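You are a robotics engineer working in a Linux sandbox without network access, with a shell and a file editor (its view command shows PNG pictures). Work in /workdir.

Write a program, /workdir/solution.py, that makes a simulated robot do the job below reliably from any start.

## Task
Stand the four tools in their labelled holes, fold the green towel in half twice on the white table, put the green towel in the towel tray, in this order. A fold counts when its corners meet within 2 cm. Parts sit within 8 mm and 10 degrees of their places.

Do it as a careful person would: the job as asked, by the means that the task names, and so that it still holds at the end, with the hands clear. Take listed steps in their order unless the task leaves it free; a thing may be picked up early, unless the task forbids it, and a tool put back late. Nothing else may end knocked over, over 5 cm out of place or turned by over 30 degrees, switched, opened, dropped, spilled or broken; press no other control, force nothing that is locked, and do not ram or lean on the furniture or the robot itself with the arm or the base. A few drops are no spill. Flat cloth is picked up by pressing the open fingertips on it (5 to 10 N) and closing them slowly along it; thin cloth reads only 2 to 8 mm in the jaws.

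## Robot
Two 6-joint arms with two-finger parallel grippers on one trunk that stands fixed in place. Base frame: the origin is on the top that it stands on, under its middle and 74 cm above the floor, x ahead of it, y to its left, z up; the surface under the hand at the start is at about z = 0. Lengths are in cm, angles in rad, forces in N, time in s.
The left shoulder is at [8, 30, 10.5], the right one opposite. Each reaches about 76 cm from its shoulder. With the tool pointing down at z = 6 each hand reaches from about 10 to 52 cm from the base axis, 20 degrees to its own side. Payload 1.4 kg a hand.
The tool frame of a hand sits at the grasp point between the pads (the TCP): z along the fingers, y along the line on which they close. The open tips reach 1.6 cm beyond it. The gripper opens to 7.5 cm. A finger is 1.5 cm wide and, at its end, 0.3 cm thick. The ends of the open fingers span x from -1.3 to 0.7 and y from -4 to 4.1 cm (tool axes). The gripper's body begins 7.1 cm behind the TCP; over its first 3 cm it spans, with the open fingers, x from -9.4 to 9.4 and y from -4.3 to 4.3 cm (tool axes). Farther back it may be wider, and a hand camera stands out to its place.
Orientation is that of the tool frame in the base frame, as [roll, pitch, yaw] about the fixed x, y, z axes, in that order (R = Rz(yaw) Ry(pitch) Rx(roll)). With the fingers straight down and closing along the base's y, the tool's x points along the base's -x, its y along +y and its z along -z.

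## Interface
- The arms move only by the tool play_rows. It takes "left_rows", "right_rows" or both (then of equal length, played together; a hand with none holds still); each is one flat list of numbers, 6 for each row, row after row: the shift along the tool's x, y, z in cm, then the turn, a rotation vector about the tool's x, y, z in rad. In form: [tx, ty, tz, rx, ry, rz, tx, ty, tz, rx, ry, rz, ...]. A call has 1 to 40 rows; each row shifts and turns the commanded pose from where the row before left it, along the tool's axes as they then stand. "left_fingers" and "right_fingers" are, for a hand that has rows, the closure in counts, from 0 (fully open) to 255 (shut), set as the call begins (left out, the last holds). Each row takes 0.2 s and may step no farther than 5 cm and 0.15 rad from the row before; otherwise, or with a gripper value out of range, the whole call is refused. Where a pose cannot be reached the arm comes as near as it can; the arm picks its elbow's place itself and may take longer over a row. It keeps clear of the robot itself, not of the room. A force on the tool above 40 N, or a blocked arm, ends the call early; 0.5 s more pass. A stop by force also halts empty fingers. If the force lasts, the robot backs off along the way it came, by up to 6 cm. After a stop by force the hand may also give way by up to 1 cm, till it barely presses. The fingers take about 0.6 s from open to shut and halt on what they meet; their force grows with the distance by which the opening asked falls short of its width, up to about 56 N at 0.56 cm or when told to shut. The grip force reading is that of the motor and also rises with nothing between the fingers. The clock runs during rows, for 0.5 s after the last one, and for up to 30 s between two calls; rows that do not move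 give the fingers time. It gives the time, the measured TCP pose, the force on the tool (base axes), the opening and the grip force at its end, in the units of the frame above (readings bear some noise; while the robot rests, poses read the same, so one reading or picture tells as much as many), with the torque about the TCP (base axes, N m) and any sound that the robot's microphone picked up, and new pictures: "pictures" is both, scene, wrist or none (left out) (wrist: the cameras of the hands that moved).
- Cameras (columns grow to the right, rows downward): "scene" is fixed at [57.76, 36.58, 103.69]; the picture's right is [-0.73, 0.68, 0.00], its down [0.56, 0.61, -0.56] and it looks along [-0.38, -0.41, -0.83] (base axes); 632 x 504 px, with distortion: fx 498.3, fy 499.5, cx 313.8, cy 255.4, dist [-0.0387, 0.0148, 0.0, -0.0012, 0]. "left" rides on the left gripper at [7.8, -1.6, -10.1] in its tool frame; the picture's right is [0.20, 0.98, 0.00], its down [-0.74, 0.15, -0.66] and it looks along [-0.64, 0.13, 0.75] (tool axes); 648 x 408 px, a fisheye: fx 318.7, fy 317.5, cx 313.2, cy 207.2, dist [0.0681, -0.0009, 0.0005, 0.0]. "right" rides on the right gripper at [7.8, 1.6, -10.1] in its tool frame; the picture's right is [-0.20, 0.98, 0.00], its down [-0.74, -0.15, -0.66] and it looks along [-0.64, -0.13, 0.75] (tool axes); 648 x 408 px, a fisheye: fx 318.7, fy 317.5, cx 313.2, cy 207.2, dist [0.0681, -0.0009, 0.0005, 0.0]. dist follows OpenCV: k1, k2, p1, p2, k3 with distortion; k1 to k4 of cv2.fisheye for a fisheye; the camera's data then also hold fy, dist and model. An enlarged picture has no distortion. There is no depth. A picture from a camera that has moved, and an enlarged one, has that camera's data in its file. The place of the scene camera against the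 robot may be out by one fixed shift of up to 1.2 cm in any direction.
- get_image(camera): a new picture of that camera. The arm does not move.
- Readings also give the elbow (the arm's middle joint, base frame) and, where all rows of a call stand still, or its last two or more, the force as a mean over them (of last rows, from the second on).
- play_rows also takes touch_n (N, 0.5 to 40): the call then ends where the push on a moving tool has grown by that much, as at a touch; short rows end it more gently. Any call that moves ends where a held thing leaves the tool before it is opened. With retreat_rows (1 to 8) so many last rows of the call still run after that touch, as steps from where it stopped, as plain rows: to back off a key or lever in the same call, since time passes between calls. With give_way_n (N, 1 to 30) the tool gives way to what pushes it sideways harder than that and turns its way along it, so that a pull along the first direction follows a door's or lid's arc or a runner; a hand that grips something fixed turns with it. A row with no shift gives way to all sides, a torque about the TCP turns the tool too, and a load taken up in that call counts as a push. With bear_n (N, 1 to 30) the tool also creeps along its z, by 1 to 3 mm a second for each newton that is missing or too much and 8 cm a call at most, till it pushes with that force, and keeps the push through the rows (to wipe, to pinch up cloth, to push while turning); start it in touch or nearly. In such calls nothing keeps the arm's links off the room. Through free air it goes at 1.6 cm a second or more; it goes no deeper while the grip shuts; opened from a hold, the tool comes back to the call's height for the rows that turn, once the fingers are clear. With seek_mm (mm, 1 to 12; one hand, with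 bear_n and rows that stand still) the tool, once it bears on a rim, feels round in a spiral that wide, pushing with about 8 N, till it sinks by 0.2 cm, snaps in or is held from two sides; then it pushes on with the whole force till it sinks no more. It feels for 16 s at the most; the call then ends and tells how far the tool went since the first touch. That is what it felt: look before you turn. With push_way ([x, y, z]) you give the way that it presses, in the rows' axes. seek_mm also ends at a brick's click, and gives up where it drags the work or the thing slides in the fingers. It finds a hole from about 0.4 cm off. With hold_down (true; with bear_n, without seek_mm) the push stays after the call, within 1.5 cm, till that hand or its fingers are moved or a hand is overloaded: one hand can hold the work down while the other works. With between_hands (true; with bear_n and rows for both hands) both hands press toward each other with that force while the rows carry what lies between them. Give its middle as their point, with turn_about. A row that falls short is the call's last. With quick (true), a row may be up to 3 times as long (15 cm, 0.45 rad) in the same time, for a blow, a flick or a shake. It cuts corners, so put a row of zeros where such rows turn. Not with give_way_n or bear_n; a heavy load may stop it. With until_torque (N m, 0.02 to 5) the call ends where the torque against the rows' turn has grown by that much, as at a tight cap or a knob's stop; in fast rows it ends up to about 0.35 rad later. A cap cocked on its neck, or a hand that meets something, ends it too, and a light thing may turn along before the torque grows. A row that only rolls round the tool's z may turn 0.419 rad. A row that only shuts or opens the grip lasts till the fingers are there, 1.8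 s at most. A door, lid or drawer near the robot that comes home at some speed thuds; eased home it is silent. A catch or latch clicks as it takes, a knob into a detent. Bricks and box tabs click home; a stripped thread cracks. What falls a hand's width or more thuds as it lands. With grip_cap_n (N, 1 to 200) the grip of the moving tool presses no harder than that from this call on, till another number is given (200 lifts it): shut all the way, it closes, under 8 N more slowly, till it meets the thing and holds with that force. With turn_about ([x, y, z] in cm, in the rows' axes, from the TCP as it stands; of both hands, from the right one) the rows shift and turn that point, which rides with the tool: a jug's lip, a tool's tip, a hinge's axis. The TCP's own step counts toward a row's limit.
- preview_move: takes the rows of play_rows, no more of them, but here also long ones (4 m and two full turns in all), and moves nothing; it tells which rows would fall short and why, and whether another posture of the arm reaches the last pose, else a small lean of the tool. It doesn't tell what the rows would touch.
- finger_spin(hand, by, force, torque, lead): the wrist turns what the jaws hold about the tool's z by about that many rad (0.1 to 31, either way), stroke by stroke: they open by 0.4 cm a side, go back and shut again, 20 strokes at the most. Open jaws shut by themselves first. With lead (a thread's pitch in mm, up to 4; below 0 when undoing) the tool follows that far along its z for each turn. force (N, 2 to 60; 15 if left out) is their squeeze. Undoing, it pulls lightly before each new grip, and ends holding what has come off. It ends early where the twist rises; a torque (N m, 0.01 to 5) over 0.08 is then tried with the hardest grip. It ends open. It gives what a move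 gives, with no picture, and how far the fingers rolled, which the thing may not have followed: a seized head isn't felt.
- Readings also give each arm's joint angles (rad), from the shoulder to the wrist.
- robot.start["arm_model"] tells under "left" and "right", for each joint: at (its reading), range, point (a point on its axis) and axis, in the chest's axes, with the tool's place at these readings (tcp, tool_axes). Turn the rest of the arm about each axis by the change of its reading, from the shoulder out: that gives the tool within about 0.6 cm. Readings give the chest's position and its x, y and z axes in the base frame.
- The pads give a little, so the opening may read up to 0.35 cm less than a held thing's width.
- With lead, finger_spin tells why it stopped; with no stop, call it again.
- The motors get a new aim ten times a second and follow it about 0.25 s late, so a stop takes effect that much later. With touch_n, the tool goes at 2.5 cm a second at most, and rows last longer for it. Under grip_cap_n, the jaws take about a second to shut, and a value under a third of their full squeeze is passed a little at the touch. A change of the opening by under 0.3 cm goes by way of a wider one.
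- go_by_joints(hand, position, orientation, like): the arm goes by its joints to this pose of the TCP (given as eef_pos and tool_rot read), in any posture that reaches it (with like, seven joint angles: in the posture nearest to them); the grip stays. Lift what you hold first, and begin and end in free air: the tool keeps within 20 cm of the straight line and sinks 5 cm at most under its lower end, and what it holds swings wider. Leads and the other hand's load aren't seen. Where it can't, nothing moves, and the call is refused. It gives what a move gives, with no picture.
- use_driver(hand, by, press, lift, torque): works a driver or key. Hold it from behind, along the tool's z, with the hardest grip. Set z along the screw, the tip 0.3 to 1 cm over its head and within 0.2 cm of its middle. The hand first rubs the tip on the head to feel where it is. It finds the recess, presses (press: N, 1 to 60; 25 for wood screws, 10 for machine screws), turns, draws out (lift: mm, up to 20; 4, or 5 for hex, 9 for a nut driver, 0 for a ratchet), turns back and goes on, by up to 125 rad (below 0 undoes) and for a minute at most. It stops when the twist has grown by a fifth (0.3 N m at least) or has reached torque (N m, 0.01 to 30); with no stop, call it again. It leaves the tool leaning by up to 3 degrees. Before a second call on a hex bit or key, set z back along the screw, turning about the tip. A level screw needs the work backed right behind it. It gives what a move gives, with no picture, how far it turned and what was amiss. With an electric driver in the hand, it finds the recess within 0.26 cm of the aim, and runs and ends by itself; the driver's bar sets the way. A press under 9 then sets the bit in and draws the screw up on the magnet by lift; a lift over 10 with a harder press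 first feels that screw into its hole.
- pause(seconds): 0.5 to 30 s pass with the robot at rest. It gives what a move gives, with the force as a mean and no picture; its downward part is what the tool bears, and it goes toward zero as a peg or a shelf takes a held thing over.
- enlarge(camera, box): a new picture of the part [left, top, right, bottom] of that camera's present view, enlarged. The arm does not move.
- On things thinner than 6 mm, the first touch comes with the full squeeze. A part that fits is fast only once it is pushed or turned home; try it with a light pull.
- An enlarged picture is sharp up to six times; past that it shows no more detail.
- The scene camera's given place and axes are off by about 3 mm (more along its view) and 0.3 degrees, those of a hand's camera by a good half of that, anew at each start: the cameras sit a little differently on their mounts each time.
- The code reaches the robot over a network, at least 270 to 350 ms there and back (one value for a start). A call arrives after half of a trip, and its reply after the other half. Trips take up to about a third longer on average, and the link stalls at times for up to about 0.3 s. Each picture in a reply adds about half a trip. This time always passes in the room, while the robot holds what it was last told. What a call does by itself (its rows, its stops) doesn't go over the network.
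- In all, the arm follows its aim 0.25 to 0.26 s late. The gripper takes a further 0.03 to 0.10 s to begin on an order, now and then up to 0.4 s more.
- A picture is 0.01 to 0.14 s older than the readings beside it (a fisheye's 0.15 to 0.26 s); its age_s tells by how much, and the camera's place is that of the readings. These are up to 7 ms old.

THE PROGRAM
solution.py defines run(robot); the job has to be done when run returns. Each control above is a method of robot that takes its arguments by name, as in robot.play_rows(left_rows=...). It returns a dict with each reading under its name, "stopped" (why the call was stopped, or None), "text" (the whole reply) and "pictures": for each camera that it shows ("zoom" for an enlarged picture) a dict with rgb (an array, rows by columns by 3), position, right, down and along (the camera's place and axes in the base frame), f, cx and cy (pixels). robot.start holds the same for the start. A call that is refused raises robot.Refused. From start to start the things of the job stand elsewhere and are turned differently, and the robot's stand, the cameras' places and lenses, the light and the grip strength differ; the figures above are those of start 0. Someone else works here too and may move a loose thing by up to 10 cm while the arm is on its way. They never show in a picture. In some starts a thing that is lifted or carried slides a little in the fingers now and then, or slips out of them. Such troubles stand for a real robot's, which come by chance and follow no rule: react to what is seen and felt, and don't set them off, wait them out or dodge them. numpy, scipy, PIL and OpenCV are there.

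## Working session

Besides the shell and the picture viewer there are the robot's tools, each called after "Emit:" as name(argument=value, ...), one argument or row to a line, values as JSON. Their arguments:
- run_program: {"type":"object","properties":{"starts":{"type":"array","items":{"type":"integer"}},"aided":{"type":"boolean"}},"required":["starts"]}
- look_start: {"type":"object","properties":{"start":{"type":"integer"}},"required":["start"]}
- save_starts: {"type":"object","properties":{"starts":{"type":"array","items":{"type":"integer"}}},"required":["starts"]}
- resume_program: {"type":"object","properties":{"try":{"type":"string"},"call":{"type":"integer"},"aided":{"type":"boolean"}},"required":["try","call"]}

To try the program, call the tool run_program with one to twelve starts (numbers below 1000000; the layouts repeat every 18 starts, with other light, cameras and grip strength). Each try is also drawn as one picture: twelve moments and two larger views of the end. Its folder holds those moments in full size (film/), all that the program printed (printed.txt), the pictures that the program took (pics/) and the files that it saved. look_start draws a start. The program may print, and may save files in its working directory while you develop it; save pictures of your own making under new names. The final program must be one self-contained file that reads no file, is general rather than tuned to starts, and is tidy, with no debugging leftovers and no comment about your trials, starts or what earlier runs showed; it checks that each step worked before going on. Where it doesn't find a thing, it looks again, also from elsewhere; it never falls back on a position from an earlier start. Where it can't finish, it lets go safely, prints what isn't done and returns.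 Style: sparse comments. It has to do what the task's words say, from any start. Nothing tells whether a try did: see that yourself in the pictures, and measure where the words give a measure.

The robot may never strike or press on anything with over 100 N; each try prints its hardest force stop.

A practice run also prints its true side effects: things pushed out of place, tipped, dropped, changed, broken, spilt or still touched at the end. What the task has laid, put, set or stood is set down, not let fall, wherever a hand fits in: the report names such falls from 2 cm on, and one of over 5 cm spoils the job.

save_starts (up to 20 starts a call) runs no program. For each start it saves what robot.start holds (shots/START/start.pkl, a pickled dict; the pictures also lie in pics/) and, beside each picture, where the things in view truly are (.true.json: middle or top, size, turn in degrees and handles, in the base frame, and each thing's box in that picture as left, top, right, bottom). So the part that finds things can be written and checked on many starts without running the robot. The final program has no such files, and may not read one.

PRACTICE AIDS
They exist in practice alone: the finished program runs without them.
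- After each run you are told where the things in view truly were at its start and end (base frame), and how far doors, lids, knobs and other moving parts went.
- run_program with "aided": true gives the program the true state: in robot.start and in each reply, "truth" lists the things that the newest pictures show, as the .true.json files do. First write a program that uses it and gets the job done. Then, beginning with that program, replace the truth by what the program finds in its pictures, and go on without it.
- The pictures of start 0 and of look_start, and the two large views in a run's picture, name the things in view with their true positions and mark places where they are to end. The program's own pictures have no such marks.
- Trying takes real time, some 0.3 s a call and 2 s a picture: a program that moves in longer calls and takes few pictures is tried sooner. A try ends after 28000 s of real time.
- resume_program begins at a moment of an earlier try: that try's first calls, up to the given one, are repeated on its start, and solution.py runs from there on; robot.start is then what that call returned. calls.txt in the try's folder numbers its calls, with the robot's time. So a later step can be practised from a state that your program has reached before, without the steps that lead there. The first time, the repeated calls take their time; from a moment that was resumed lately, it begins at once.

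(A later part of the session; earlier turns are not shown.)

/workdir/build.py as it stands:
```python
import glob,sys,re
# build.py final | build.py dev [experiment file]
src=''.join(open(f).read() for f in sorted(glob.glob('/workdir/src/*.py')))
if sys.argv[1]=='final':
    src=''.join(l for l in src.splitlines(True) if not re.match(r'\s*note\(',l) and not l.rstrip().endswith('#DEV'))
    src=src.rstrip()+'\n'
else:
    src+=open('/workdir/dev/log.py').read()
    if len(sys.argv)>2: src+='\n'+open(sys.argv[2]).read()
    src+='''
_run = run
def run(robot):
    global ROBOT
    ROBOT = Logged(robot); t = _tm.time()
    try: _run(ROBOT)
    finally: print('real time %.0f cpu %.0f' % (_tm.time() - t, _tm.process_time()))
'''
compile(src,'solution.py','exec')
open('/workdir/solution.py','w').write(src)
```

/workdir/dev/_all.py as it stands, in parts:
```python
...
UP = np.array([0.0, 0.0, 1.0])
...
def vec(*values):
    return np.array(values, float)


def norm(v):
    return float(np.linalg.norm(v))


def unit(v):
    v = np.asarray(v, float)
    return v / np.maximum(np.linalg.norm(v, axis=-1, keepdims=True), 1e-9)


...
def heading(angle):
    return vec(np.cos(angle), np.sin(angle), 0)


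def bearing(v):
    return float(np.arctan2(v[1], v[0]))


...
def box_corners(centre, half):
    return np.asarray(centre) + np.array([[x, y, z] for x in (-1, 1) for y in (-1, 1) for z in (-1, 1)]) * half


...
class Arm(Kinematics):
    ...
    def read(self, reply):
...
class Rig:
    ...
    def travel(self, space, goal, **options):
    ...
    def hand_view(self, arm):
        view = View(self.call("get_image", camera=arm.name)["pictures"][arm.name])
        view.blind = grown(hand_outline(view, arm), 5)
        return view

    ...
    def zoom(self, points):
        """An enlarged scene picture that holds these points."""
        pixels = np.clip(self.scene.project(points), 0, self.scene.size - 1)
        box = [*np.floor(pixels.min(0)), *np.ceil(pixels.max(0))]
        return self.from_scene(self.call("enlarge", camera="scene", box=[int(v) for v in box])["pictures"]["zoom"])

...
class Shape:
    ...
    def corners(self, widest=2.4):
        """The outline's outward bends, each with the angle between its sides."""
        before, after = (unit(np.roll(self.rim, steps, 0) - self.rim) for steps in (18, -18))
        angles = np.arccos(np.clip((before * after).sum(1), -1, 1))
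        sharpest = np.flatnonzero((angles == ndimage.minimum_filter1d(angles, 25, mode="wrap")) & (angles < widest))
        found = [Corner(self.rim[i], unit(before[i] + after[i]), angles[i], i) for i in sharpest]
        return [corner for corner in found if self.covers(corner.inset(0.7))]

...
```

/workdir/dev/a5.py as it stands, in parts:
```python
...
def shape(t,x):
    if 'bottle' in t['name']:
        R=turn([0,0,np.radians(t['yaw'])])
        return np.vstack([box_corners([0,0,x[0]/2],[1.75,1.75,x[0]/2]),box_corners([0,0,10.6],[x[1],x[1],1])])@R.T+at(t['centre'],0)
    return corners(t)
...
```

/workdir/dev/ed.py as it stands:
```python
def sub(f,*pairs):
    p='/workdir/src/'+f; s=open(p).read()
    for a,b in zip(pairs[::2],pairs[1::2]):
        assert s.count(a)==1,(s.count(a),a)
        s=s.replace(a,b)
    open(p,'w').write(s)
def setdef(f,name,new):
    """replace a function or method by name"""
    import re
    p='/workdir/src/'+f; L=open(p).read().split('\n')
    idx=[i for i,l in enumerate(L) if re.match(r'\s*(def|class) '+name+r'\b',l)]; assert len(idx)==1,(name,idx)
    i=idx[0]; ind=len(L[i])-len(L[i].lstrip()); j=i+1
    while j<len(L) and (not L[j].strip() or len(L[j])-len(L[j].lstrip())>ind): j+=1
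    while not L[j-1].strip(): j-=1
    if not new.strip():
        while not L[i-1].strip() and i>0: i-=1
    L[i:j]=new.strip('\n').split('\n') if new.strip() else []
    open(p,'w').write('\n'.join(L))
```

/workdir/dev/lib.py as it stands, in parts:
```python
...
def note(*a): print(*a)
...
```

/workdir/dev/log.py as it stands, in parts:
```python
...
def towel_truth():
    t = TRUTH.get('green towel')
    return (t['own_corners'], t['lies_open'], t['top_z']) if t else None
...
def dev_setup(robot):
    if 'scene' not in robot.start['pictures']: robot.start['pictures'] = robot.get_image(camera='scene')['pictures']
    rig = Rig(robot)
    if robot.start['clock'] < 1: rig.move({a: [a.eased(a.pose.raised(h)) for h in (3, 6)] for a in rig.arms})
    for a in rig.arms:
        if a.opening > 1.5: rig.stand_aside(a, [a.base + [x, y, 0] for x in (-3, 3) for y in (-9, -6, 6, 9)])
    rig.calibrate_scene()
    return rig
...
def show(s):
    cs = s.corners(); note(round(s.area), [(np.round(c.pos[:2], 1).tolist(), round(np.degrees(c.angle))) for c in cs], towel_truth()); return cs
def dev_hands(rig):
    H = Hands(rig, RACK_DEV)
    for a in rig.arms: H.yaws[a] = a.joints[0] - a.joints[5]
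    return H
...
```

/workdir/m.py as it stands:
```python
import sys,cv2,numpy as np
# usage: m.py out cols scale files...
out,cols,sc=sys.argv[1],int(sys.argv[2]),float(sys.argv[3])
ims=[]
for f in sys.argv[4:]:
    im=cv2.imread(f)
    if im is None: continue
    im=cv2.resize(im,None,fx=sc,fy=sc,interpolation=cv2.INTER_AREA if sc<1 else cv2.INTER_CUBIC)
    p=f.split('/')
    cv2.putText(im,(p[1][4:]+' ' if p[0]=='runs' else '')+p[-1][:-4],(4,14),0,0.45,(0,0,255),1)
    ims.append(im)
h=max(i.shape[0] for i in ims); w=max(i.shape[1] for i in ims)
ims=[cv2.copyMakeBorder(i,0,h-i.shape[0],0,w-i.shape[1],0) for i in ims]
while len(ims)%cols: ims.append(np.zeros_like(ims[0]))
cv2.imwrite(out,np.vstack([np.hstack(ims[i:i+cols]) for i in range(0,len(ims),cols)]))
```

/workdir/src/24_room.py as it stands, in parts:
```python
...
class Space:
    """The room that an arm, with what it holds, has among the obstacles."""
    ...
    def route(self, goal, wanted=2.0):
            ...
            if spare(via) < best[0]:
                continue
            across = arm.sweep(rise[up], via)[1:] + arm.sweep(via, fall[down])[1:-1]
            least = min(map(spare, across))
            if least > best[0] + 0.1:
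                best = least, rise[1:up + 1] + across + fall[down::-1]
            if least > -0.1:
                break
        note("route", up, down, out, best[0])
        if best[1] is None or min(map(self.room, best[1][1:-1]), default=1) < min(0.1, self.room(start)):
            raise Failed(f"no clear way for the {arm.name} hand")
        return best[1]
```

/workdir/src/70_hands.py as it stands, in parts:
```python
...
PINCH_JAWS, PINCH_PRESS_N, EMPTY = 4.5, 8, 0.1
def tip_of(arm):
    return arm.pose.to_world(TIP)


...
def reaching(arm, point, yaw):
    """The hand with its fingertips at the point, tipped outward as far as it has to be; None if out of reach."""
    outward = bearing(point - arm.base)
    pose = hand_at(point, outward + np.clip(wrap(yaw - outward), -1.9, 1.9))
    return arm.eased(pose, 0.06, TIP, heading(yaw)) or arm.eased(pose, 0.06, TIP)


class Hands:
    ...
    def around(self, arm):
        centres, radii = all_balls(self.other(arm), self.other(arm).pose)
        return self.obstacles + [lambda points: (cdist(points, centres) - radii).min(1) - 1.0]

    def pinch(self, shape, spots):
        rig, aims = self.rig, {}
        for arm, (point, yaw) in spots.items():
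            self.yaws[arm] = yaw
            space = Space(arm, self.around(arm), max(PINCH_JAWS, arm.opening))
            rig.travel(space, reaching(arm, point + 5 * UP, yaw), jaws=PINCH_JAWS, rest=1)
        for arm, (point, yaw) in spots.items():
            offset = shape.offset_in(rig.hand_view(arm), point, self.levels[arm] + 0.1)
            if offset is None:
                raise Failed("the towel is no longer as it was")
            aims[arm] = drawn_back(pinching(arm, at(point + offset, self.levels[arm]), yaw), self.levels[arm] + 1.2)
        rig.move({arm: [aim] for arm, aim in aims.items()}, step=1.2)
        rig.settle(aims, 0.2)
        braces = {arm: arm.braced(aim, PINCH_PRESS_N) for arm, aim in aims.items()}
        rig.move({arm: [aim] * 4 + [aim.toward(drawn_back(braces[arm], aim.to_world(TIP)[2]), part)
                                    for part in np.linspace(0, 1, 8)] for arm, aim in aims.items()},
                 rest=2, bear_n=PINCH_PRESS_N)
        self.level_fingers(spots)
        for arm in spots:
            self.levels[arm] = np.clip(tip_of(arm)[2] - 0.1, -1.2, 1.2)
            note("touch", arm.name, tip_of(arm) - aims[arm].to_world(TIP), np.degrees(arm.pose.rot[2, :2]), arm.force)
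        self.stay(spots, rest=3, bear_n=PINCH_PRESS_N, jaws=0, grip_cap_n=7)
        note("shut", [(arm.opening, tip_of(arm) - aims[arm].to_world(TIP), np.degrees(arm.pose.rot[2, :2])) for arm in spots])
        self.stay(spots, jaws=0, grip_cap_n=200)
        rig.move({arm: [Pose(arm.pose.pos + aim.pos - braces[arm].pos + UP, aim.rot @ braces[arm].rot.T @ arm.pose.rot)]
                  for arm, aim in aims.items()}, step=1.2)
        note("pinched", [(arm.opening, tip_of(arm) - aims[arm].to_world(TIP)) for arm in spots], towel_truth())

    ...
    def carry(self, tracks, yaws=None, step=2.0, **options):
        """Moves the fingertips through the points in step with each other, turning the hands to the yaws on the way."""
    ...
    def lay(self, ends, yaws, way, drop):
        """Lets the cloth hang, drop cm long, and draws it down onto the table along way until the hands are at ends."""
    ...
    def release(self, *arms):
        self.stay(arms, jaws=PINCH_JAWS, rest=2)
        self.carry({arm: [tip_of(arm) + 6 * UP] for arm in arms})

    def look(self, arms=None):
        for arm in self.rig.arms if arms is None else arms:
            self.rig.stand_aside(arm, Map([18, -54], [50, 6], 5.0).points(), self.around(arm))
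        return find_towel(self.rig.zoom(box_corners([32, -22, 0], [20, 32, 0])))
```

Emit:
resume_program(
  try="014_start4",
  call=196,
  aided=true,
)

```text
start 4: the program ran to its end; ended at 561 s after 50 calls; force stops 0; side effects: none; picture: runs/028_start4/film.png
truly, at the start (base frame, cm): plate cleaner bottle middle [26.1, -28.1, 5.8], turned 116.0 degrees; bed glue tube middle [33.8, -38.1, 4.6], turned 105.0 degrees; nozzle needle tube middle [26.3, -47.2, 3.7], turned 93.0 degrees; nozzle brush middle [32.8, -53.0, 1.0], turned -110.0 degrees; green towel middle [26.6, -9.2, 1.6], its own corners [[21.3, -13.7, 0.1], [30.3, -19.5, 1.0], [28.5, 3.7, 0.1], [23.9, 1.1, 0.1]], 24% lying open; white table top [15.5, -14.0, 0.0], turned -90.0 degrees; tray top [30.0, 16.4, 0.4], turned 87.0 degrees; red motor plug middle [35.3, 43.8, 0.6], turned -180.0 degrees; towel tray middle [30.0, 16.4, 1.3], turned 87.0 degrees; blue motor plug middle [40.0, 48.8, 0.6], turned -180.0 degrees; green motor plug middle [25.9, 44.8, 0.6], turned -180.0 degrees; yellow motor plug middle [30.6, 49.8, 0.6], turned -180.0 degrees
truly, at the end (base frame, cm): plate cleaner bottle middle [15.6, -53.2, 6.2], turned 45.0 degrees; bed glue tube middle [15.5, -48.3, 5.0], turned 55.0 degrees; nozzle needle tube middle [15.6, -43.8, 4.1], turned 63.0 degrees; nozzle brush middle [15.4, -39.3, 6.9], turned -17.0 degrees; green towel middle [33.1, -16.7, 0.3], its own corners [[22.3, -35.1, 0.1], [47.7, -35.7, 0.1], [46.3, 2.7, 0.4], [19.4, 0.5, 0.1]], 86% lying open; white table top [15.5, -14.0, 0.0], turned -90.0 degrees; tray top [30.0, 16.4, 0.4], turned 87.0 degrees; towel tray middle [30.0, 16.4, 1.3], turned 87.0 degrees; green motor plug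 middle [25.9, 44.8, 0.6], turned -180.0 degrees; red motor plug middle [35.3, 43.8, 0.6], turned -180.0 degrees; yellow motor plug middle [30.6, 49.8, 0.6], turned -180.0 degrees
-0.85] [-17.15  -0.85] [-0.92  1.67  8.98]
[19 478s] touch right [-0.13  0.04 -1.24] [0.97 0.89] [1.29 0.68 9.61]
[20 482s] shut [(0.24, array([ 0.4 , -0.64, -0.83]), array([-17.59,  -0.47])), (1.4, array([-0.89,  0.23, -1.2 ]), array([0.97, 2.5 ]))]
[22 486s] pinched [(0.23, array([ 0.57, -0.84, -0.59])), (0.29, array([-0.4 ,  0.17, -0.64]))] ([[43.2, -20.5, 0.2], [25.8, -38.2, 1.1], [40.2, -8.3, 0.1], [16.5, 2.2, 0.1]], 0.54, 3.2)
[23 492s] hanging [(0.22, array([15.72, -3.19, 26.46]), array([ 1.41, -4.75,  1.14])), (0.3, array([ 18.15, -35.69,  24.84]), array([ 0.51,  1.33, -1.36]))] ([[16.3, -38.4, 5.0], [15.0, -36.9, 23.8], [15.0, -2.8, 24.2], [16.6, -0.4, 1.1]], 0.14, 27.1)
[25 497s] laid [(0.22, array([42.77, -1.22,  1.41])), (0.3, array([ 46.38, -34.64,   1.95]))] ([[30.4, -42.4, 0.1], [44.2, -36.2, 3.6], [42.8, 0.0, 0.1], [17.5, -4.9, 0.4]], 0.78, 5.3)
[27 500s] route 0 0 0 4.082
[28 505s] route 0 0 0 2.832
[30 510s] 942 [([30.7, -41.7], 96), ([46.4, -36.3], 131), ([45.3, 1.5], 107), ([17.6, -4.9], 89)] ([[30.5, -42.3, 0.1], [46.5, -36.7, 3.3], [45.5, 1.6, 0.3], [17.5, -5.0, 0.4]], 0.83, 3.3)
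[30 510s] route 0 0 0 4.114
[31 514s] route 0 0 0 2.397
[33 519s] match [-0.2 -0.6] 0.887
[34 519s] match [ 0.4 -0.3] 0.959
[39 529s]   share left -0.402 -0.091 7.56
[39 529s]   share right -0.226 -0.475 8.67
[39 529s] touch left [ 0.02 -0.19 -1.08] [-0.29 -0.09] [ 0.   -0.44  7.56]
[39 529s] touch right [ 0.51 -0.47 -0.72] [15.12 -0.47] [-0.16  1.88  8.67]
[40 534s] shut [(0.3, array([-0.09, -0.25, -1.16]), array([-0.4 , -0.09])), (0.28, array([ 0.81, -0.64, -0.75]), array([16.  , -0.64]))]
[42 537s] pinched [(0.25, array([ 0.  , -0.25, -0.76])), (0.26, array([ 0.24, -0.57, -0.49]))] ([[31.3, -42.3, 0.1], [45.0, -37.0, 2.2], [44.2, 1.7, 0.4], [19.1, -4.6, 0.1]], 0.78, 2.3)
[43 543s] hanging [(0.24, array([48.59,  2.94, 26.97]), array([ 0.92, -1.4 ,  0.61])), (0.26, array([ 51.71, -33.52,  27.07]), array([-0.09, -0.03, -0.44]))] ([[51.2, -34.4, 23.1], [52.3, -35.2, 3.8], [50.8, 3.1, 2.8], [48.5, 3.7, 24.8]], 0.1, 28.1)
[45 549s] laid [(0.24, array([21.07,  0.76,  0.68])), (0.26, array([ 24.46, -35.41,   0.9 ]))] ([[22.5, -35.2, 0.1], [47.7, -35.7, 0.1], [46.3, 2.7, 0.4], [19.7, 1.2, 0.1]], 0.86, 2.4)
[47 552s] route 0 0 0 3.457
[48 555s] route 0 0 0 1.029
[50 560s] 1030 [([21.8, -36.6], 97), ([47.4, -35.4], 86), ([46.0, 2.6], 106), ([19.3, 2.6], 93)] ([[22.3, -35.1, 0.1], [47.7, -35.7, 0.1], [46.3, 2.7, 0.4], [19.4, 0.5, 0.1]], 0.86, 2.8)
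real time 193 cpu 2
```

```bash
cd /workdir; python3 m.py v/m.png 3 0.8 $(ls runs/028_start4/pics/*zoom.png | tail -5) $(ls runs/028_start4/pics/*right.png | tail -1)
```

```text
(no output)
```

View /workdir/v/m.png

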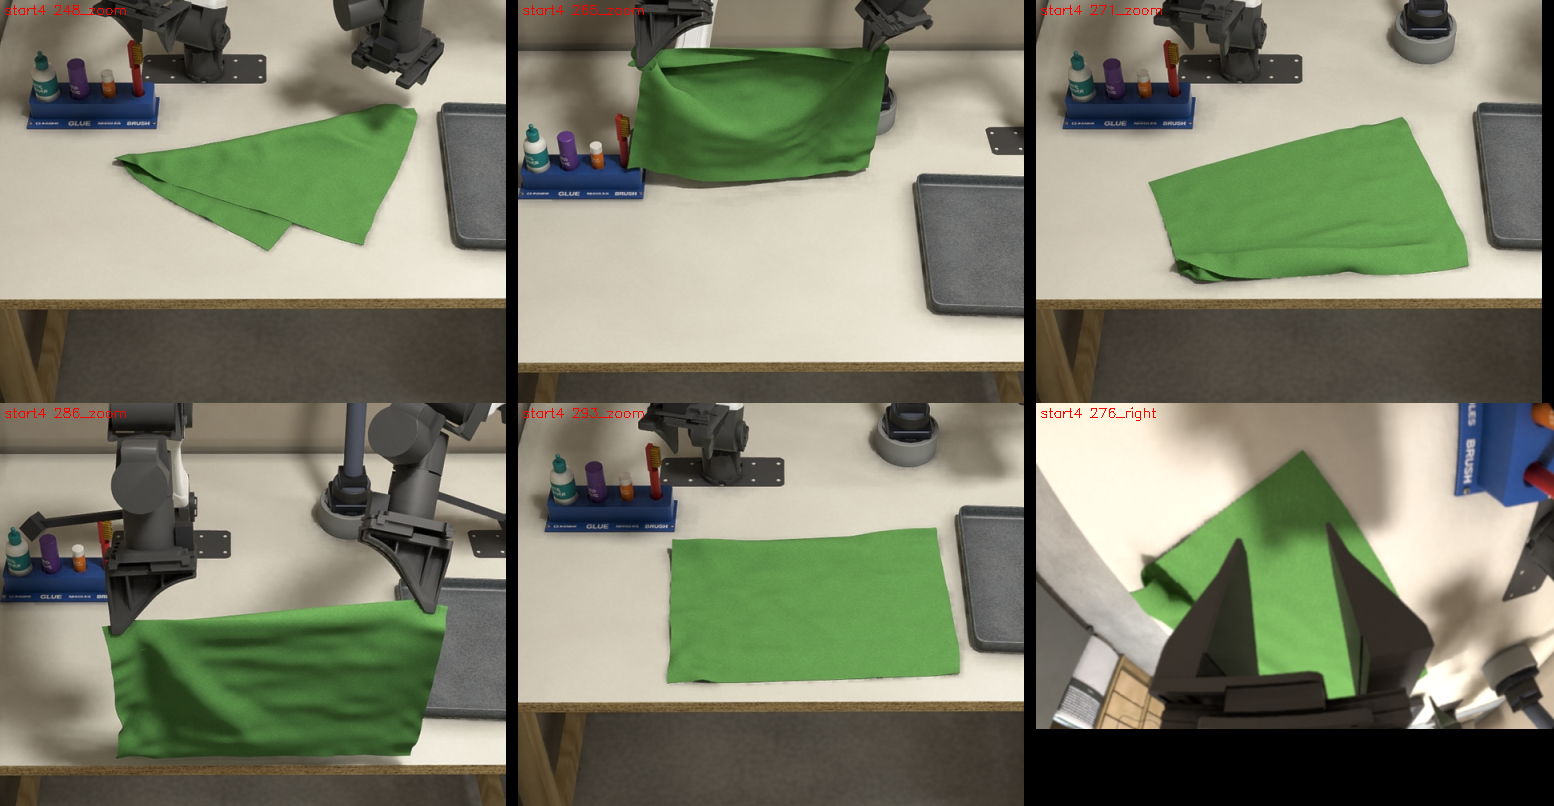

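```bash
cd /workdir; tail -2 runs/028_start4/calls.txt
cat > dev/e14.py <<'E'
VERBOSE = True
def run(robot):
    rig = dev_setup(robot); L, R = rig.arms; H = dev_hands(rig)
    s = H.look(); cs = show(s)
    near = lambda p: min(cs, key=lambda c: norm(c.pos[:2] - p))
    a, b = near([46, 3]).pos, near([47, -37]).pos; along = unit(b - a); inward = -np.cross(UP, along)
    H.pinch(s, {L: (a + 1.5 * along + 13.8 * inward, bearing(along)), R: (b - 1.5 * along + 13.8 * inward, bearing(-along))})
    assert min(L.opening, R.opening) > EMPTY
    H.lay({L: vec(21, 1.5, 0), R: vec(22, -35, 0)}, {L: -1.54, R: 1.6}, heading(np.pi + 0.03), 12)
    H.release(L, R)
    s = H.look(); cs = show(s)
    H.pinch(s, {R: (s.middle, 0.03)})
    assert R.opening > EMPTY
    H.lay({R: vec(28, 0, 0)}, {R: 0.0}, heading(np.pi / 2), 17)
    H.release(R)
    s = H.look(); cs = show(s)
E
python3 build.py dev dev/e14.py
```

```text
245 560.3 s play_rows
246 560.7 s enlarge
```

Emit:
resume_program(
  try="028_start4",
  call=246,
  aided=true,
)

```text
start 4: the program ran to its end; ended at 644 s after 39 calls; force stops 0; side effects: none; picture: runs/029_start4/film.png
truly, at the start (base frame, cm): plate cleaner bottle middle [26.1, -28.1, 5.8], turned 116.0 degrees; bed glue tube middle [33.8, -38.1, 4.6], turned 105.0 degrees; nozzle needle tube middle [26.3, -47.2, 3.7], turned 93.0 degrees; nozzle brush middle [32.8, -53.0, 1.0], turned -110.0 degrees; green towel middle [26.6, -9.2, 1.6], its own corners [[21.3, -13.7, 0.1], [30.3, -19.5, 1.0], [28.5, 3.7, 0.1], [23.9, 1.1, 0.1]], 24% lying open; white table top [15.5, -14.0, 0.0], turned -90.0 degrees; tray top [30.0, 16.4, 0.4], turned 87.0 degrees; red motor plug middle [35.3, 43.8, 0.6], turned -180.0 degrees; towel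 tray middle [30.0, 16.4, 1.3], turned 87.0 degrees; blue motor plug middle [40.0, 48.8, 0.6], turned -180.0 degrees; green motor plug middle [25.9, 44.8, 0.6], turned -180.0 degrees; yellow motor plug middle [30.6, 49.8, 0.6], turned -180.0 degrees
truly, at the end (base frame, cm): plate cleaner bottle middle [15.6, -53.2, 6.2], turned 45.0 degrees; bed glue tube middle [15.5, -48.3, 5.0], turned 55.0 degrees; nozzle needle tube middle [15.6, -43.8, 4.1], turned 63.0 degrees; nozzle brush middle [15.4, -39.3, 6.9], turned -17.0 degrees; green towel middle [30.5, -8.5, 0.8], its own corners [[38.0, -16.1, 1.8], [38.0, -15.5, 1.7], [37.1, -18.0, 0.1], [36.1, -16.8, 4.0]], 24% lying open; white table top [15.5, -14.0, 0.0], turned -90.0 degrees; tray top [30.0, 16.4, 0.4], turned 87.0 degrees; towel tray middle [30.0, 16.4, 1.3], turned 87.0 degrees; green motor plug middle [25.9, 44.8, 0.6], turned -180.0 degrees; red motor plug middle [35.3, 43.8, 0.6], turned -180.0 degrees; yellow motor plug middle [30.6, 49.8, 0.6], turned -180.0 degrees
2
[5 569s] route 0 0 0 2.075
[7 573s] match [0.6 0.1] 0.97
[8 573s] match [-0.1 -0.1] 0.968
[11 581s]   share left -0.421 -0.091 7.49
[11 581s]   share right -1.026 -0.091 8.98
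[12 582s]   share left -0.185 -0.091 8.23
[12 582s]   share right 1.27 -1.695 9.98
[13 584s]   share left -0.233 -0.091 9.13
[13 584s]   share right 0.101 -1.294 8.52
[13 584s] touch left [ 0.07  0.03 -1.03] [ 0.17 -0.09] [-0.09 -1.27  9.13]
[13 584s] touch right [ 0.04 -0.17 -1.15] [ 0.29 -1.29] [-0.88  1.64  8.52]
[14 588s] shut [(0.26, array([ 0.02,  0.22, -1.02]), array([0.69, 0.09])), (0.36, array([ 0.05, -0.36, -1.17]), array([ 1.03, -1.12]))]
[16 591s] pinched [(0.19, array([ 0.13,  0.1 , -0.6 ])), (0.21, array([ 0.03, -0.23, -0.69]))] ([[22.3, -35.1, 0.1], [46.2, -36.0, 0.1], [44.3, 3.0, 0.4], [20.2, 0.5, 0.2]], 0.79, 2.6)
[17 594s] hanging [(0.19, array([37.03,  1.56, 13.7 ]), array([-0.6 , -0.3 , -0.99])), (0.21, array([ 38.  , -34.47,  14.09]), array([-2.02,  0.19, -1.41]))] ([[36.3, -36.5, 1.2], [37.1, -35.5, 1.1], [38.4, 3.2, 2.4], [32.3, 2.2, 0.2]], 0.14, 15.5)
[19 598s] laid [(0.19, array([21.69,  1.21,  0.67])), (0.21, array([ 22.19, -34.72,   1.02]))] ([[34.3, -36.9, 0.1], [35.2, -35.5, 0.1], [33.1, 3.2, 1.8], [30.2, 1.9, 0.3]], 0.45, 2.4)
[21 601s] route 0 0 0 3.362
[22 605s] route 0 0 0 0.824
[24 610s] 574 [([19.9, -35.9], 93), ([34.4, -36.2], 103), ([32.8, 2.4], 115), ([20.7, 3.3], 104)] ([[34.4, -36.7, 0.1], [35.1, -35.3, 0.1], [33.1, 3.2, 1.9], [30.2, 1.9, 0.3]], 0.49, 2.0)
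[24 610s] route 0 0 0 3.026
[26 614s] match [0. 0.] 1.0
[28 619s]   share right 0.86 -0.034 8.94
[29 621s]   share right 0.226 1.695 9.65
[29 621s] touch right [ 0.01  0.   -0.97] [0.4 1.7] [ 2.26 -0.29  9.65]
[30 625s] shut [(1.26, array([-0.2 ,  0.02, -1.  ]), array([0.92, 1.87]))]
[32 628s] pinched [(0.68, array([-0.28, -0.02, -0.75]))] ([[36.0, -33.3, 0.1], [36.6, -31.8, 0.2], [33.1, 2.0, 1.9], [30.2, 1.1, 0.2]], 0.43, 3.6)
[33 631s] hanging [(0.21, array([ 28.08, -20.9 ,  19.08]), array([ 0.15,  0.41, -0.57]))] ([[34.9, -23.9, 2.7], [35.5, -26.3, 4.3], [37.5, -21.0, 1.5], [33.5, -21.7, 0.2]], 0.1, 21.8)
[35 636s] laid [(0.21, array([28.14, -0.09,  1.89]))] ([[37.9, -16.0, 1.9], [37.9, -15.5, 1.8], [37.0, -18.0, 0.1], [36.0, -16.7, 4.1]], 0.23, 4.2)
[37 639s] route 0 0 0 4.463
[39 643s] 288 [([25.0, -17.0], 111), ([36.9, -17.8], 110), ([35.4, 1.4], 119), ([21.9, -0.1], 110)] ([[38.0, -16.1, 1.8], [38.0, -15.5, 1.7], [37.1, -18.0, 0.1], [36.1, -16.8, 4.0]], 0.24, 4.0)
real time 139 cpu 2
```

```bash
cd /workdir; cat > dev/mz.py <<'E'
# mz.py cols scale files... : crop each picture round the green
import sys,cv2,numpy as np
cols,size=int(sys.argv[1]),int(sys.argv[2]); ims=[]
for f in sys.argv[3:]:
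    im=cv2.imread(f); h=cv2.cvtColor(im,cv2.COLOR_BGR2HSV)
    m=cv2.morphologyEx(((h[...,0]>38)&(h[...,0]<70)&(h[...,1]>80)&(h[...,2]>25)).astype(np.uint8),cv2.MORPH_OPEN,np.ones((7,7)))
    x,y,w,hh=cv2.boundingRect(m) if m.any() else (0,0,im.shape[1],im.shape[0])
    W=max(w+40,int((hh+40)*4/3)); s=size/W
    o=cv2.warpAffine(im,np.float32([[s,0,size/2-s*(x+w/2)],[0,s,size*3/8-s*(y+hh/2)]]),(size,size*3//4),flags=cv2.INTER_CUBIC)
    p=f.split('/'); cv2.putText(o,p[1][9:]+' '+p[-1][:-4],(4,14),0,0.45,(0,0,255),1); ims.append(o)
while len(ims)%cols: ims.append(np.zeros_like(ims[0]))
cv2.imwrite('/workdir/v/m.png',np.vstack([np.hstack(ims[i:i+cols]) for i in range(0,len(ims),cols)]))
E
python3 dev/mz.py 2 520 $(ls runs/029_start4/pics/*zoom.png | tail -4)
```

```text
(no output)
```

View /workdir/v/m.png

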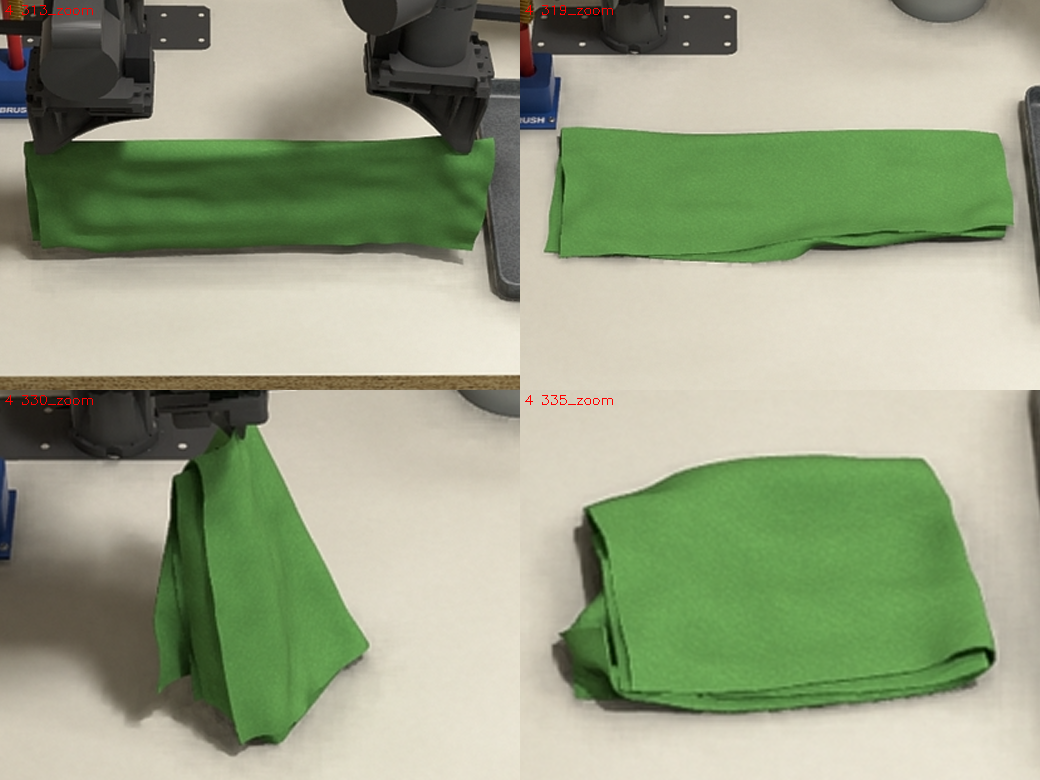

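```bash
cd /workdir; sed -n '260,263p;276,279p' runs/029_start4/calls.txt
cat >> dev/log.py <<'E'
def cdiff():
    c = np.array(towel_truth()[0]); return c[1] - c[0], c[2] - c[3], c[3] - c[0], 'max %.1f %.1f' % (cdist(c[:, :2], c[:, :2]).max(), cdist(c, c).max())
E
cat > dev/e15.py <<'E'
def run(robot):
    rig = dev_setup(robot); L, R = rig.arms; H = dev_hands(rig)
    def go(way, d, yaw=0, **k): H.carry({L: [vec(x, 1.5, z) for x, z in way], R: [vec(x + 1, 1.5 - d, z) for x, z in way]}, {L: -1.54 + yaw, R: 1.6 + yaw}, **k)
    for name, d, yaw, way, step in (('slow', 36.5, 0, [(40, 15), (30, 9), (24, 3), (21, .5)], 2), ('tight', 38, 0, [(40, 15), (30, 9), (24, 3), (21, .5)], 2),
            ('yaw+', 36.5, .15, [(40, 15), (30, 9), (24, 3), (21, .5)], 2), ('vslow', 36.5, 0, [(40, 15), (30, 9), (24, 3), (21, .5)], 0.8),
            ('shallow', 36.5, 0, [(48, 15), (21, .5)], 2), ('away', 36.5, 0, [(23, 15), (33, 9), (39, 3), (42, .5)], 2), ('slow', 36.5, 0, [(40, 15), (30, 9), (24, 3), (21, .5)], 2)):
        go([(way[0][0], 18)], d, yaw, rest=6); h = cdiff()[:2]
        go(way, d, yaw, step=step); print(name, 'hang', *h, 'laid', *cdiff()[:2], 'y', np.array(towel_truth()[0])[:, 1])
        rig.zoom(box_corners([30, -17, 0], [14, 24, 0]))
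E
python3 build.py dev dev/e15.py
```

```text
260 588.5 s play_rows
261 589.6 s play_rows
262 591.0 s play_rows
263 594.2 s play_rows
276 625.0 s play_rows
277 626.5 s play_rows
278 627.9 s play_rows
279 631.4 s play_rows
```

Emit:
resume_program(
  try="029_start4",
  call=262,
  aided=true,
)

```text
start 4: the program ran to its end; ended at 658 s after 23 calls; force stops 0; side effects: tw towel is still touched; picture: runs/030_start4/film.png
truly, at the start (base frame, cm): plate cleaner bottle middle [26.1, -28.1, 5.8], turned 116.0 degrees; bed glue tube middle [33.8, -38.1, 4.6], turned 105.0 degrees; nozzle needle tube middle [26.3, -47.2, 3.7], turned 93.0 degrees; nozzle brush middle [32.8, -53.0, 1.0], turned -110.0 degrees; green towel middle [26.6, -9.2, 1.6], its own corners [[21.3, -13.7, 0.1], [30.3, -19.5, 1.0], [28.5, 3.7, 0.1], [23.9, 1.1, 0.1]], 24% lying open; white table top [15.5, -14.0, 0.0], turned -90.0 degrees; tray top [30.0, 16.4, 0.4], turned 87.0 degrees; red motor plug middle [35.3, 43.8, 0.6], turned -180.0 degrees; towel tray middle [30.0, 16.4, 1.3], turned 87.0 degrees; blue motor plug middle [40.0, 48.8, 0.6], turned -180.0 degrees; green motor plug middle [25.9, 44.8, 0.6], turned -180.0 degrees; yellow motor plug middle [30.6, 49.8, 0.6], turned -180.0 degrees
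truly, at the end (base frame, cm): plate cleaner bottle middle [15.6, -53.2, 6.2], turned 45.0 degrees; bed glue tube middle [15.5, -48.3, 5.0], turned 55.0 degrees; nozzle needle tube middle [15.6, -43.8, 4.1], turned 63.0 degrees; nozzle brush middle [15.4, -39.3, 6.9], turned -17.0 degrees; green towel middle [28.6, -16.7, 0.3], its own corners [[35.4, -37.1, 0.1], [35.8, -35.8, 0.3], [33.5, 3.2, 0.4], [36.8, 2.2, 0.1]], 51% lying open; white table top [15.5, -14.0, 0.0], turned -90.0 degrees; tray top [30.0, 16.4, 0.4], turned 87.0 degrees; towel tray middle [30.0, 16.4, 1.3], turned 87.0 degrees; green motor plug middle [25.9, 44.8, 0.6], turned -180.0 degrees
[2 0s] scene shift [ 0.3  -0.03  0.34] [True, True]
slow hang [1.  1.1 0. ] [2.6 1.  4.1] laid [0.8 1.5 0. ] [-3.5  0.9  0.3] y [-37.1 -35.6   3.1   2.2]
tight hang [0.8 1.2 0.1] [2.1 1.1 4.1] laid [0.4 1.3 0.2] [-3.2  0.9  0.4] y [-37.8 -36.5   2.4   1.5]
yaw+ hang [0.5 1.3 0.2] [1.6 1.3 4. ] laid [0.3 1.3 0.2] [-3.4  1.1  0.3] y [-37.3 -36.    3.1   2. ]
vslow hang [0.6 1.2 0.1] [2.2 1.3 4.1] laid [0.4 1.2 0.2] [-3.4  1.   0.3] y [-37.1 -35.9   3.1   2.1]
shallow hang [0.5 1.2 0.3] [3.3 1.  4.3] laid [0.3 1.3 0.2] [-3.4  1.1  0.3] y [-36.9 -35.6   3.4   2.3]
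away hang [0.5 1.1 0.4] [2.2 0.9 3.9] laid [1.5 1.3 0. ] [ 5.4  1.1 -0.5] y [-37.3 -36.    3.3   2.2]
slow hang [0.4 1.2 0.3] [1.1 1.2 4. ] laid [0.4 1.3 0.2] [-3.3  1.   0.3] y [-37.1 -35.8   3.2   2.2]
real time 167 cpu 1
```

```bash
cd /workdir; sed -n '226,227p;238,240p' runs/028_start4/calls.txt
python3 - <<'E'
exec(open('dev/ed.py').read())
sub('70_hands.py','''        for arm, (point, yaw) in spots.items():
            self.yaws[arm] = yaw
            space = Space(arm, self.around(arm), max(PINCH_JAWS, arm.opening))
            rig.travel(space, reaching(arm, point + 5 * UP, yaw), jaws=PINCH_JAWS, rest=1)''','''        for arm, (point, yaw) in spots.items():
            self.yaws[arm] = yaw
            space = Space(arm, self.around(arm), max(jaws, arm.opening))
            rig.travel(space, reaching(arm, point + 5 * UP, yaw), jaws=jaws, rest=1)''','def pinch(self, shape, spots):','def pinch(self, shape, spots, jaws=PINCH_JAWS):')
sub('24_room.py','note("route", up, down, out, best[0])','note("route", up, down, out, best[0]) if best[0] < -0.1 else 0')
E
cat > dev/e16.py <<'E'
def run(robot):
    rig = dev_setup(robot); L, R = rig.arms; H = dev_hands(rig)
    near = lambda p: min(cs, key=lambda c: norm(c.pos[:2] - p))
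    s = H.look(); cs = show(s)
    for name, jaws, hem, ending in (('back2', 3.4, 2.2, [(2, 3.5), (-1.5, 2.2), (0.5, 0.1)]), ('back1', 3.4, 2.2, [(2, 3.5), (-1, 2.0), (0.2, 0.2)]),
                                    ('vert', 3.4, 2.2, [(3, 3.5), (0, 2.0), (0, 0.2)]), ('back2', 3, 2.0, [(2, 3.5), (-1.5, 2.2), (0.5, 0.1)])):
        a, b = near([18, 3]).pos, near([20, -37]).pos; along = unit(b - a); inward = np.cross(UP, along)
        H.pinch(s, {L: (a + 1.5 * along + hem * inward, bearing(along)), R: (b - 1.5 * along + hem * inward, bearing(-along))}, jaws)
        assert min(L.opening, R.opening) > EMPTY
        def go(way, **k): H.carry({L: [vec(21 + x, 1.5, z + H.levels[L]) for x, z in way], R: [vec(23 + x, -35, z + H.levels[R]) for x, z in way]}, {L: -1.52, R: 1.62}, **k)
        go([(5, 10), (29, 28)], rest=3); go([(20, 21), ending[0]]); go(ending[1:], step=0.6)
        rig.hand_view(L); rig.hand_view(R); t0 = towel_truth()[0]; tips = tip_of(R), tip_of(L)
        H.release(L, R)
        rig.hand_view(L); rig.hand_view(R)
        s = H.look(); cs = s.corners(); c = np.array(towel_truth()[0])
        print('RES', name, 'tips', *tips, 'held', t0[0], t0[3], 'free', c[0], c[3], 'sides %.1f %.1f' % (norm(c[0] - c[1]), norm(c[2] - c[3])))
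E
python3 build.py dev dev/e16.py
```

```text
226 509.8 s enlarge
227 514.4 s play_rows
238 536.6 s play_rows
239 543.1 s play_rows
240 543.5 s enlarge
```

Emit:
resume_program(
  try="028_start4",
  call=226,
  aided=true,
)

```text
start 4: the program ran to its end; ended at 733 s after 104 calls; force stops 0; side effects: none; picture: runs/031_start4/film.png
truly, at the start (base frame, cm): plate cleaner bottle middle [26.1, -28.1, 5.8], turned 116.0 degrees; bed glue tube middle [33.8, -38.1, 4.6], turned 105.0 degrees; nozzle needle tube middle [26.3, -47.2, 3.7], turned 93.0 degrees; nozzle brush middle [32.8, -53.0, 1.0], turned -110.0 degrees; green towel middle [26.6, -9.2, 1.6], its own corners [[21.3, -13.7, 0.1], [30.3, -19.5, 1.0], [28.5, 3.7, 0.1], [23.9, 1.1, 0.1]], 24% lying open; white table top [15.5, -14.0, 0.0], turned -90.0 degrees; tray top [30.0, 16.4, 0.4], turned 87.0 degrees; red motor plug middle [35.3, 43.8, 0.6], turned -180.0 degrees; towel tray middle [30.0, 16.4, 1.3], turned 87.0 degrees; blue motor plug middle [40.0, 48.8, 0.6], turned -180.0 degrees; green motor plug middle [25.9, 44.8, 0.6], turned -180.0 degrees; yellow motor plug middle [30.6, 49.8, 0.6], turned -180.0 degrees
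truly, at the end (base frame, cm): plate cleaner bottle middle [15.6, -53.2, 6.2], turned 45.0 degrees; bed glue tube middle [15.5, -48.3, 5.0], turned 55.0 degrees; nozzle needle tube middle [15.6, -43.8, 4.1], turned 63.0 degrees; nozzle brush middle [15.4, -39.3, 6.9], turned -17.0 degrees; green towel middle [31.3, -16.0, 0.4], its own corners [[20.8, -37.2, 0.1], [46.3, -34.1, 0.7], [42.6, 4.4, 0.4], [18.7, 0.7, 0.1]], 86% lying open; white table top [15.5, -14.0, 0.0], turned -90.0 degrees; tray top [30.0, 16.4, 0.4], turned 87.0 degrees; towel tray middle [30.0, 16.4, 1.3], turned 87.0 degrees; green motor plug middle [25.9, 44.8, 0.6], turned -180.0 degrees; red motor plug middle [35.3, 43.8, 0.6], turned -180.0 degrees; yellow motor plug middle [30.6, 49.8, 0.6], turned -180.0 degrees
array([ 0.61, -0.66, -0.85]), array([17.59, -0.3 ]))]
[18 545s] pinched [(0.18, array([-0.01, -0.18, -0.36])), (0.2, array([ 0.2 , -0.5 , -0.54]))] ([[31.5, -42.1, 0.1], [45.5, -36.5, 2.1], [43.5, 2.2, 0.4], [18.2, -5.1, 0.3]], 0.78, 2.3)
RES back2 tips [ 23.15 -35.05   0.56] [21.44  0.98  1.  ] held [21.3, -36.6, 0.1] [20.1, 2.8, 0.5] free [ 18.4 -36.5   0.1] [19.   2.4  0.1] sides 28.4 25.0
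[33 582s] match [-0.5 -0.6] 0.904
[34 582s] match [0.2 0. ] 0.956
[41 596s] touch left [ 0.02 -0.02 -1.16] [ 0.63 -0.32] [ 0.39 -0.79  9.23]
[41 596s] touch right [-0.03 -0.04 -1.34] [ 0.23 -1.01] [0.24 1.26 9.84]
[42 599s] shut [(0.31, array([-0.21,  0.17, -1.19]), array([ 0.92, -0.89])), (0.3, array([-0.02, -0.22, -1.35]), array([ 0.8 , -0.95]))]
[44 602s] pinched [(0.31, array([-0.18,  0.2 , -0.85])), (0.3, array([-0.01, -0.1 , -0.66]))] ([[19.8, -36.7, 0.1], [46.0, -34.9, 1.1], [44.0, 3.6, 0.4], [19.5, 2.1, 0.1]], 0.9, 2.4)
RES back1 tips [ 23.11 -35.02   0.4 ] [21.07  1.02  0.9 ] held [21.4, -36.8, 0.1] [19.4, 2.8, 0.1] free [ 18.5 -36.3   0.1] [16.8  2.   0.1] sides 28.1 26.9
[59 638s] match [-0.1 -0.4] 0.889
[60 638s] match [0.2 0.2] 0.947
[65 649s] touch left [-0.05  0.11 -1.07] [ 0.63 -0.84] [ 0.21 -2.67  9.56]
[65 649s] touch right [-0.08 -0.01 -1.13] [ 0.69 -0.95] [-0.69  1.32  8.56]
[66 652s] shut [(0.88, array([-0.02,  0.2 , -1.1 ]), array([ 0.8 , -0.78])), (0.29, array([ 0.04, -0.23, -1.11]), array([ 1.2 , -1.01]))]
[68 655s] pinched [(0.25, array([-0.07,  0.11, -0.81])), (0.28, array([-0.14,  0.01, -0.49]))] ([[19.5, -36.3, 0.1], [45.9, -34.1, 0.7], [42.7, 4.6, 0.4], [17.7, 1.5, 0.1]], 0.87, 2.8)
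RES vert tips [ 22.91 -35.04   0.3 ] [21.19  0.52  0.92] held [21.3, -36.8, 0.1] [19.3, 1.4, 0.1] free [ 18.2 -35.4   0.1] [17.6  2.8  0.1] sides 28.5 27.0
[82 686s] match [ 0.  -0.6] 0.853
[83 686s] match [0.1 0.2] 0.953
[89 698s] touch left [ 0.14 -0.18 -1.16] [-0.17 -0.89] [-0.05 -1.68  9.31]
[89 698s] touch right [-0.03 -0.04 -1.11] [ 0.29 -1.12] [-1.1   1.45  9.74]
[90 702s] shut [(0.31, array([ 0.09, -0.08, -1.15]), array([ 0.11, -0.61])), (0.29, array([ 0.07, -0.21, -1.12]), array([ 0.63, -1.01]))]
[92 704s] pinched [(0.27, array([ 0.12, -0.24, -0.64])), (0.23, array([-0.11, -0.03, -0.42]))] ([[19.0, -35.6, 0.1], [45.4, -34.4, 0.7], [44.0, 4.5, 0.5], [18.9, 2.6, 0.1]], 0.89, 3.0)
RES back2 tips [ 23.29 -35.01   0.13] [21.57  1.02  0.5 ] held [21.7, -36.8, 0.1] [19.7, 1.6, 0.1] free [ 20.8 -37.2   0.1] [18.7  0.7  0.1] sides 25.7 24.2
real time 324 cpu 5
```

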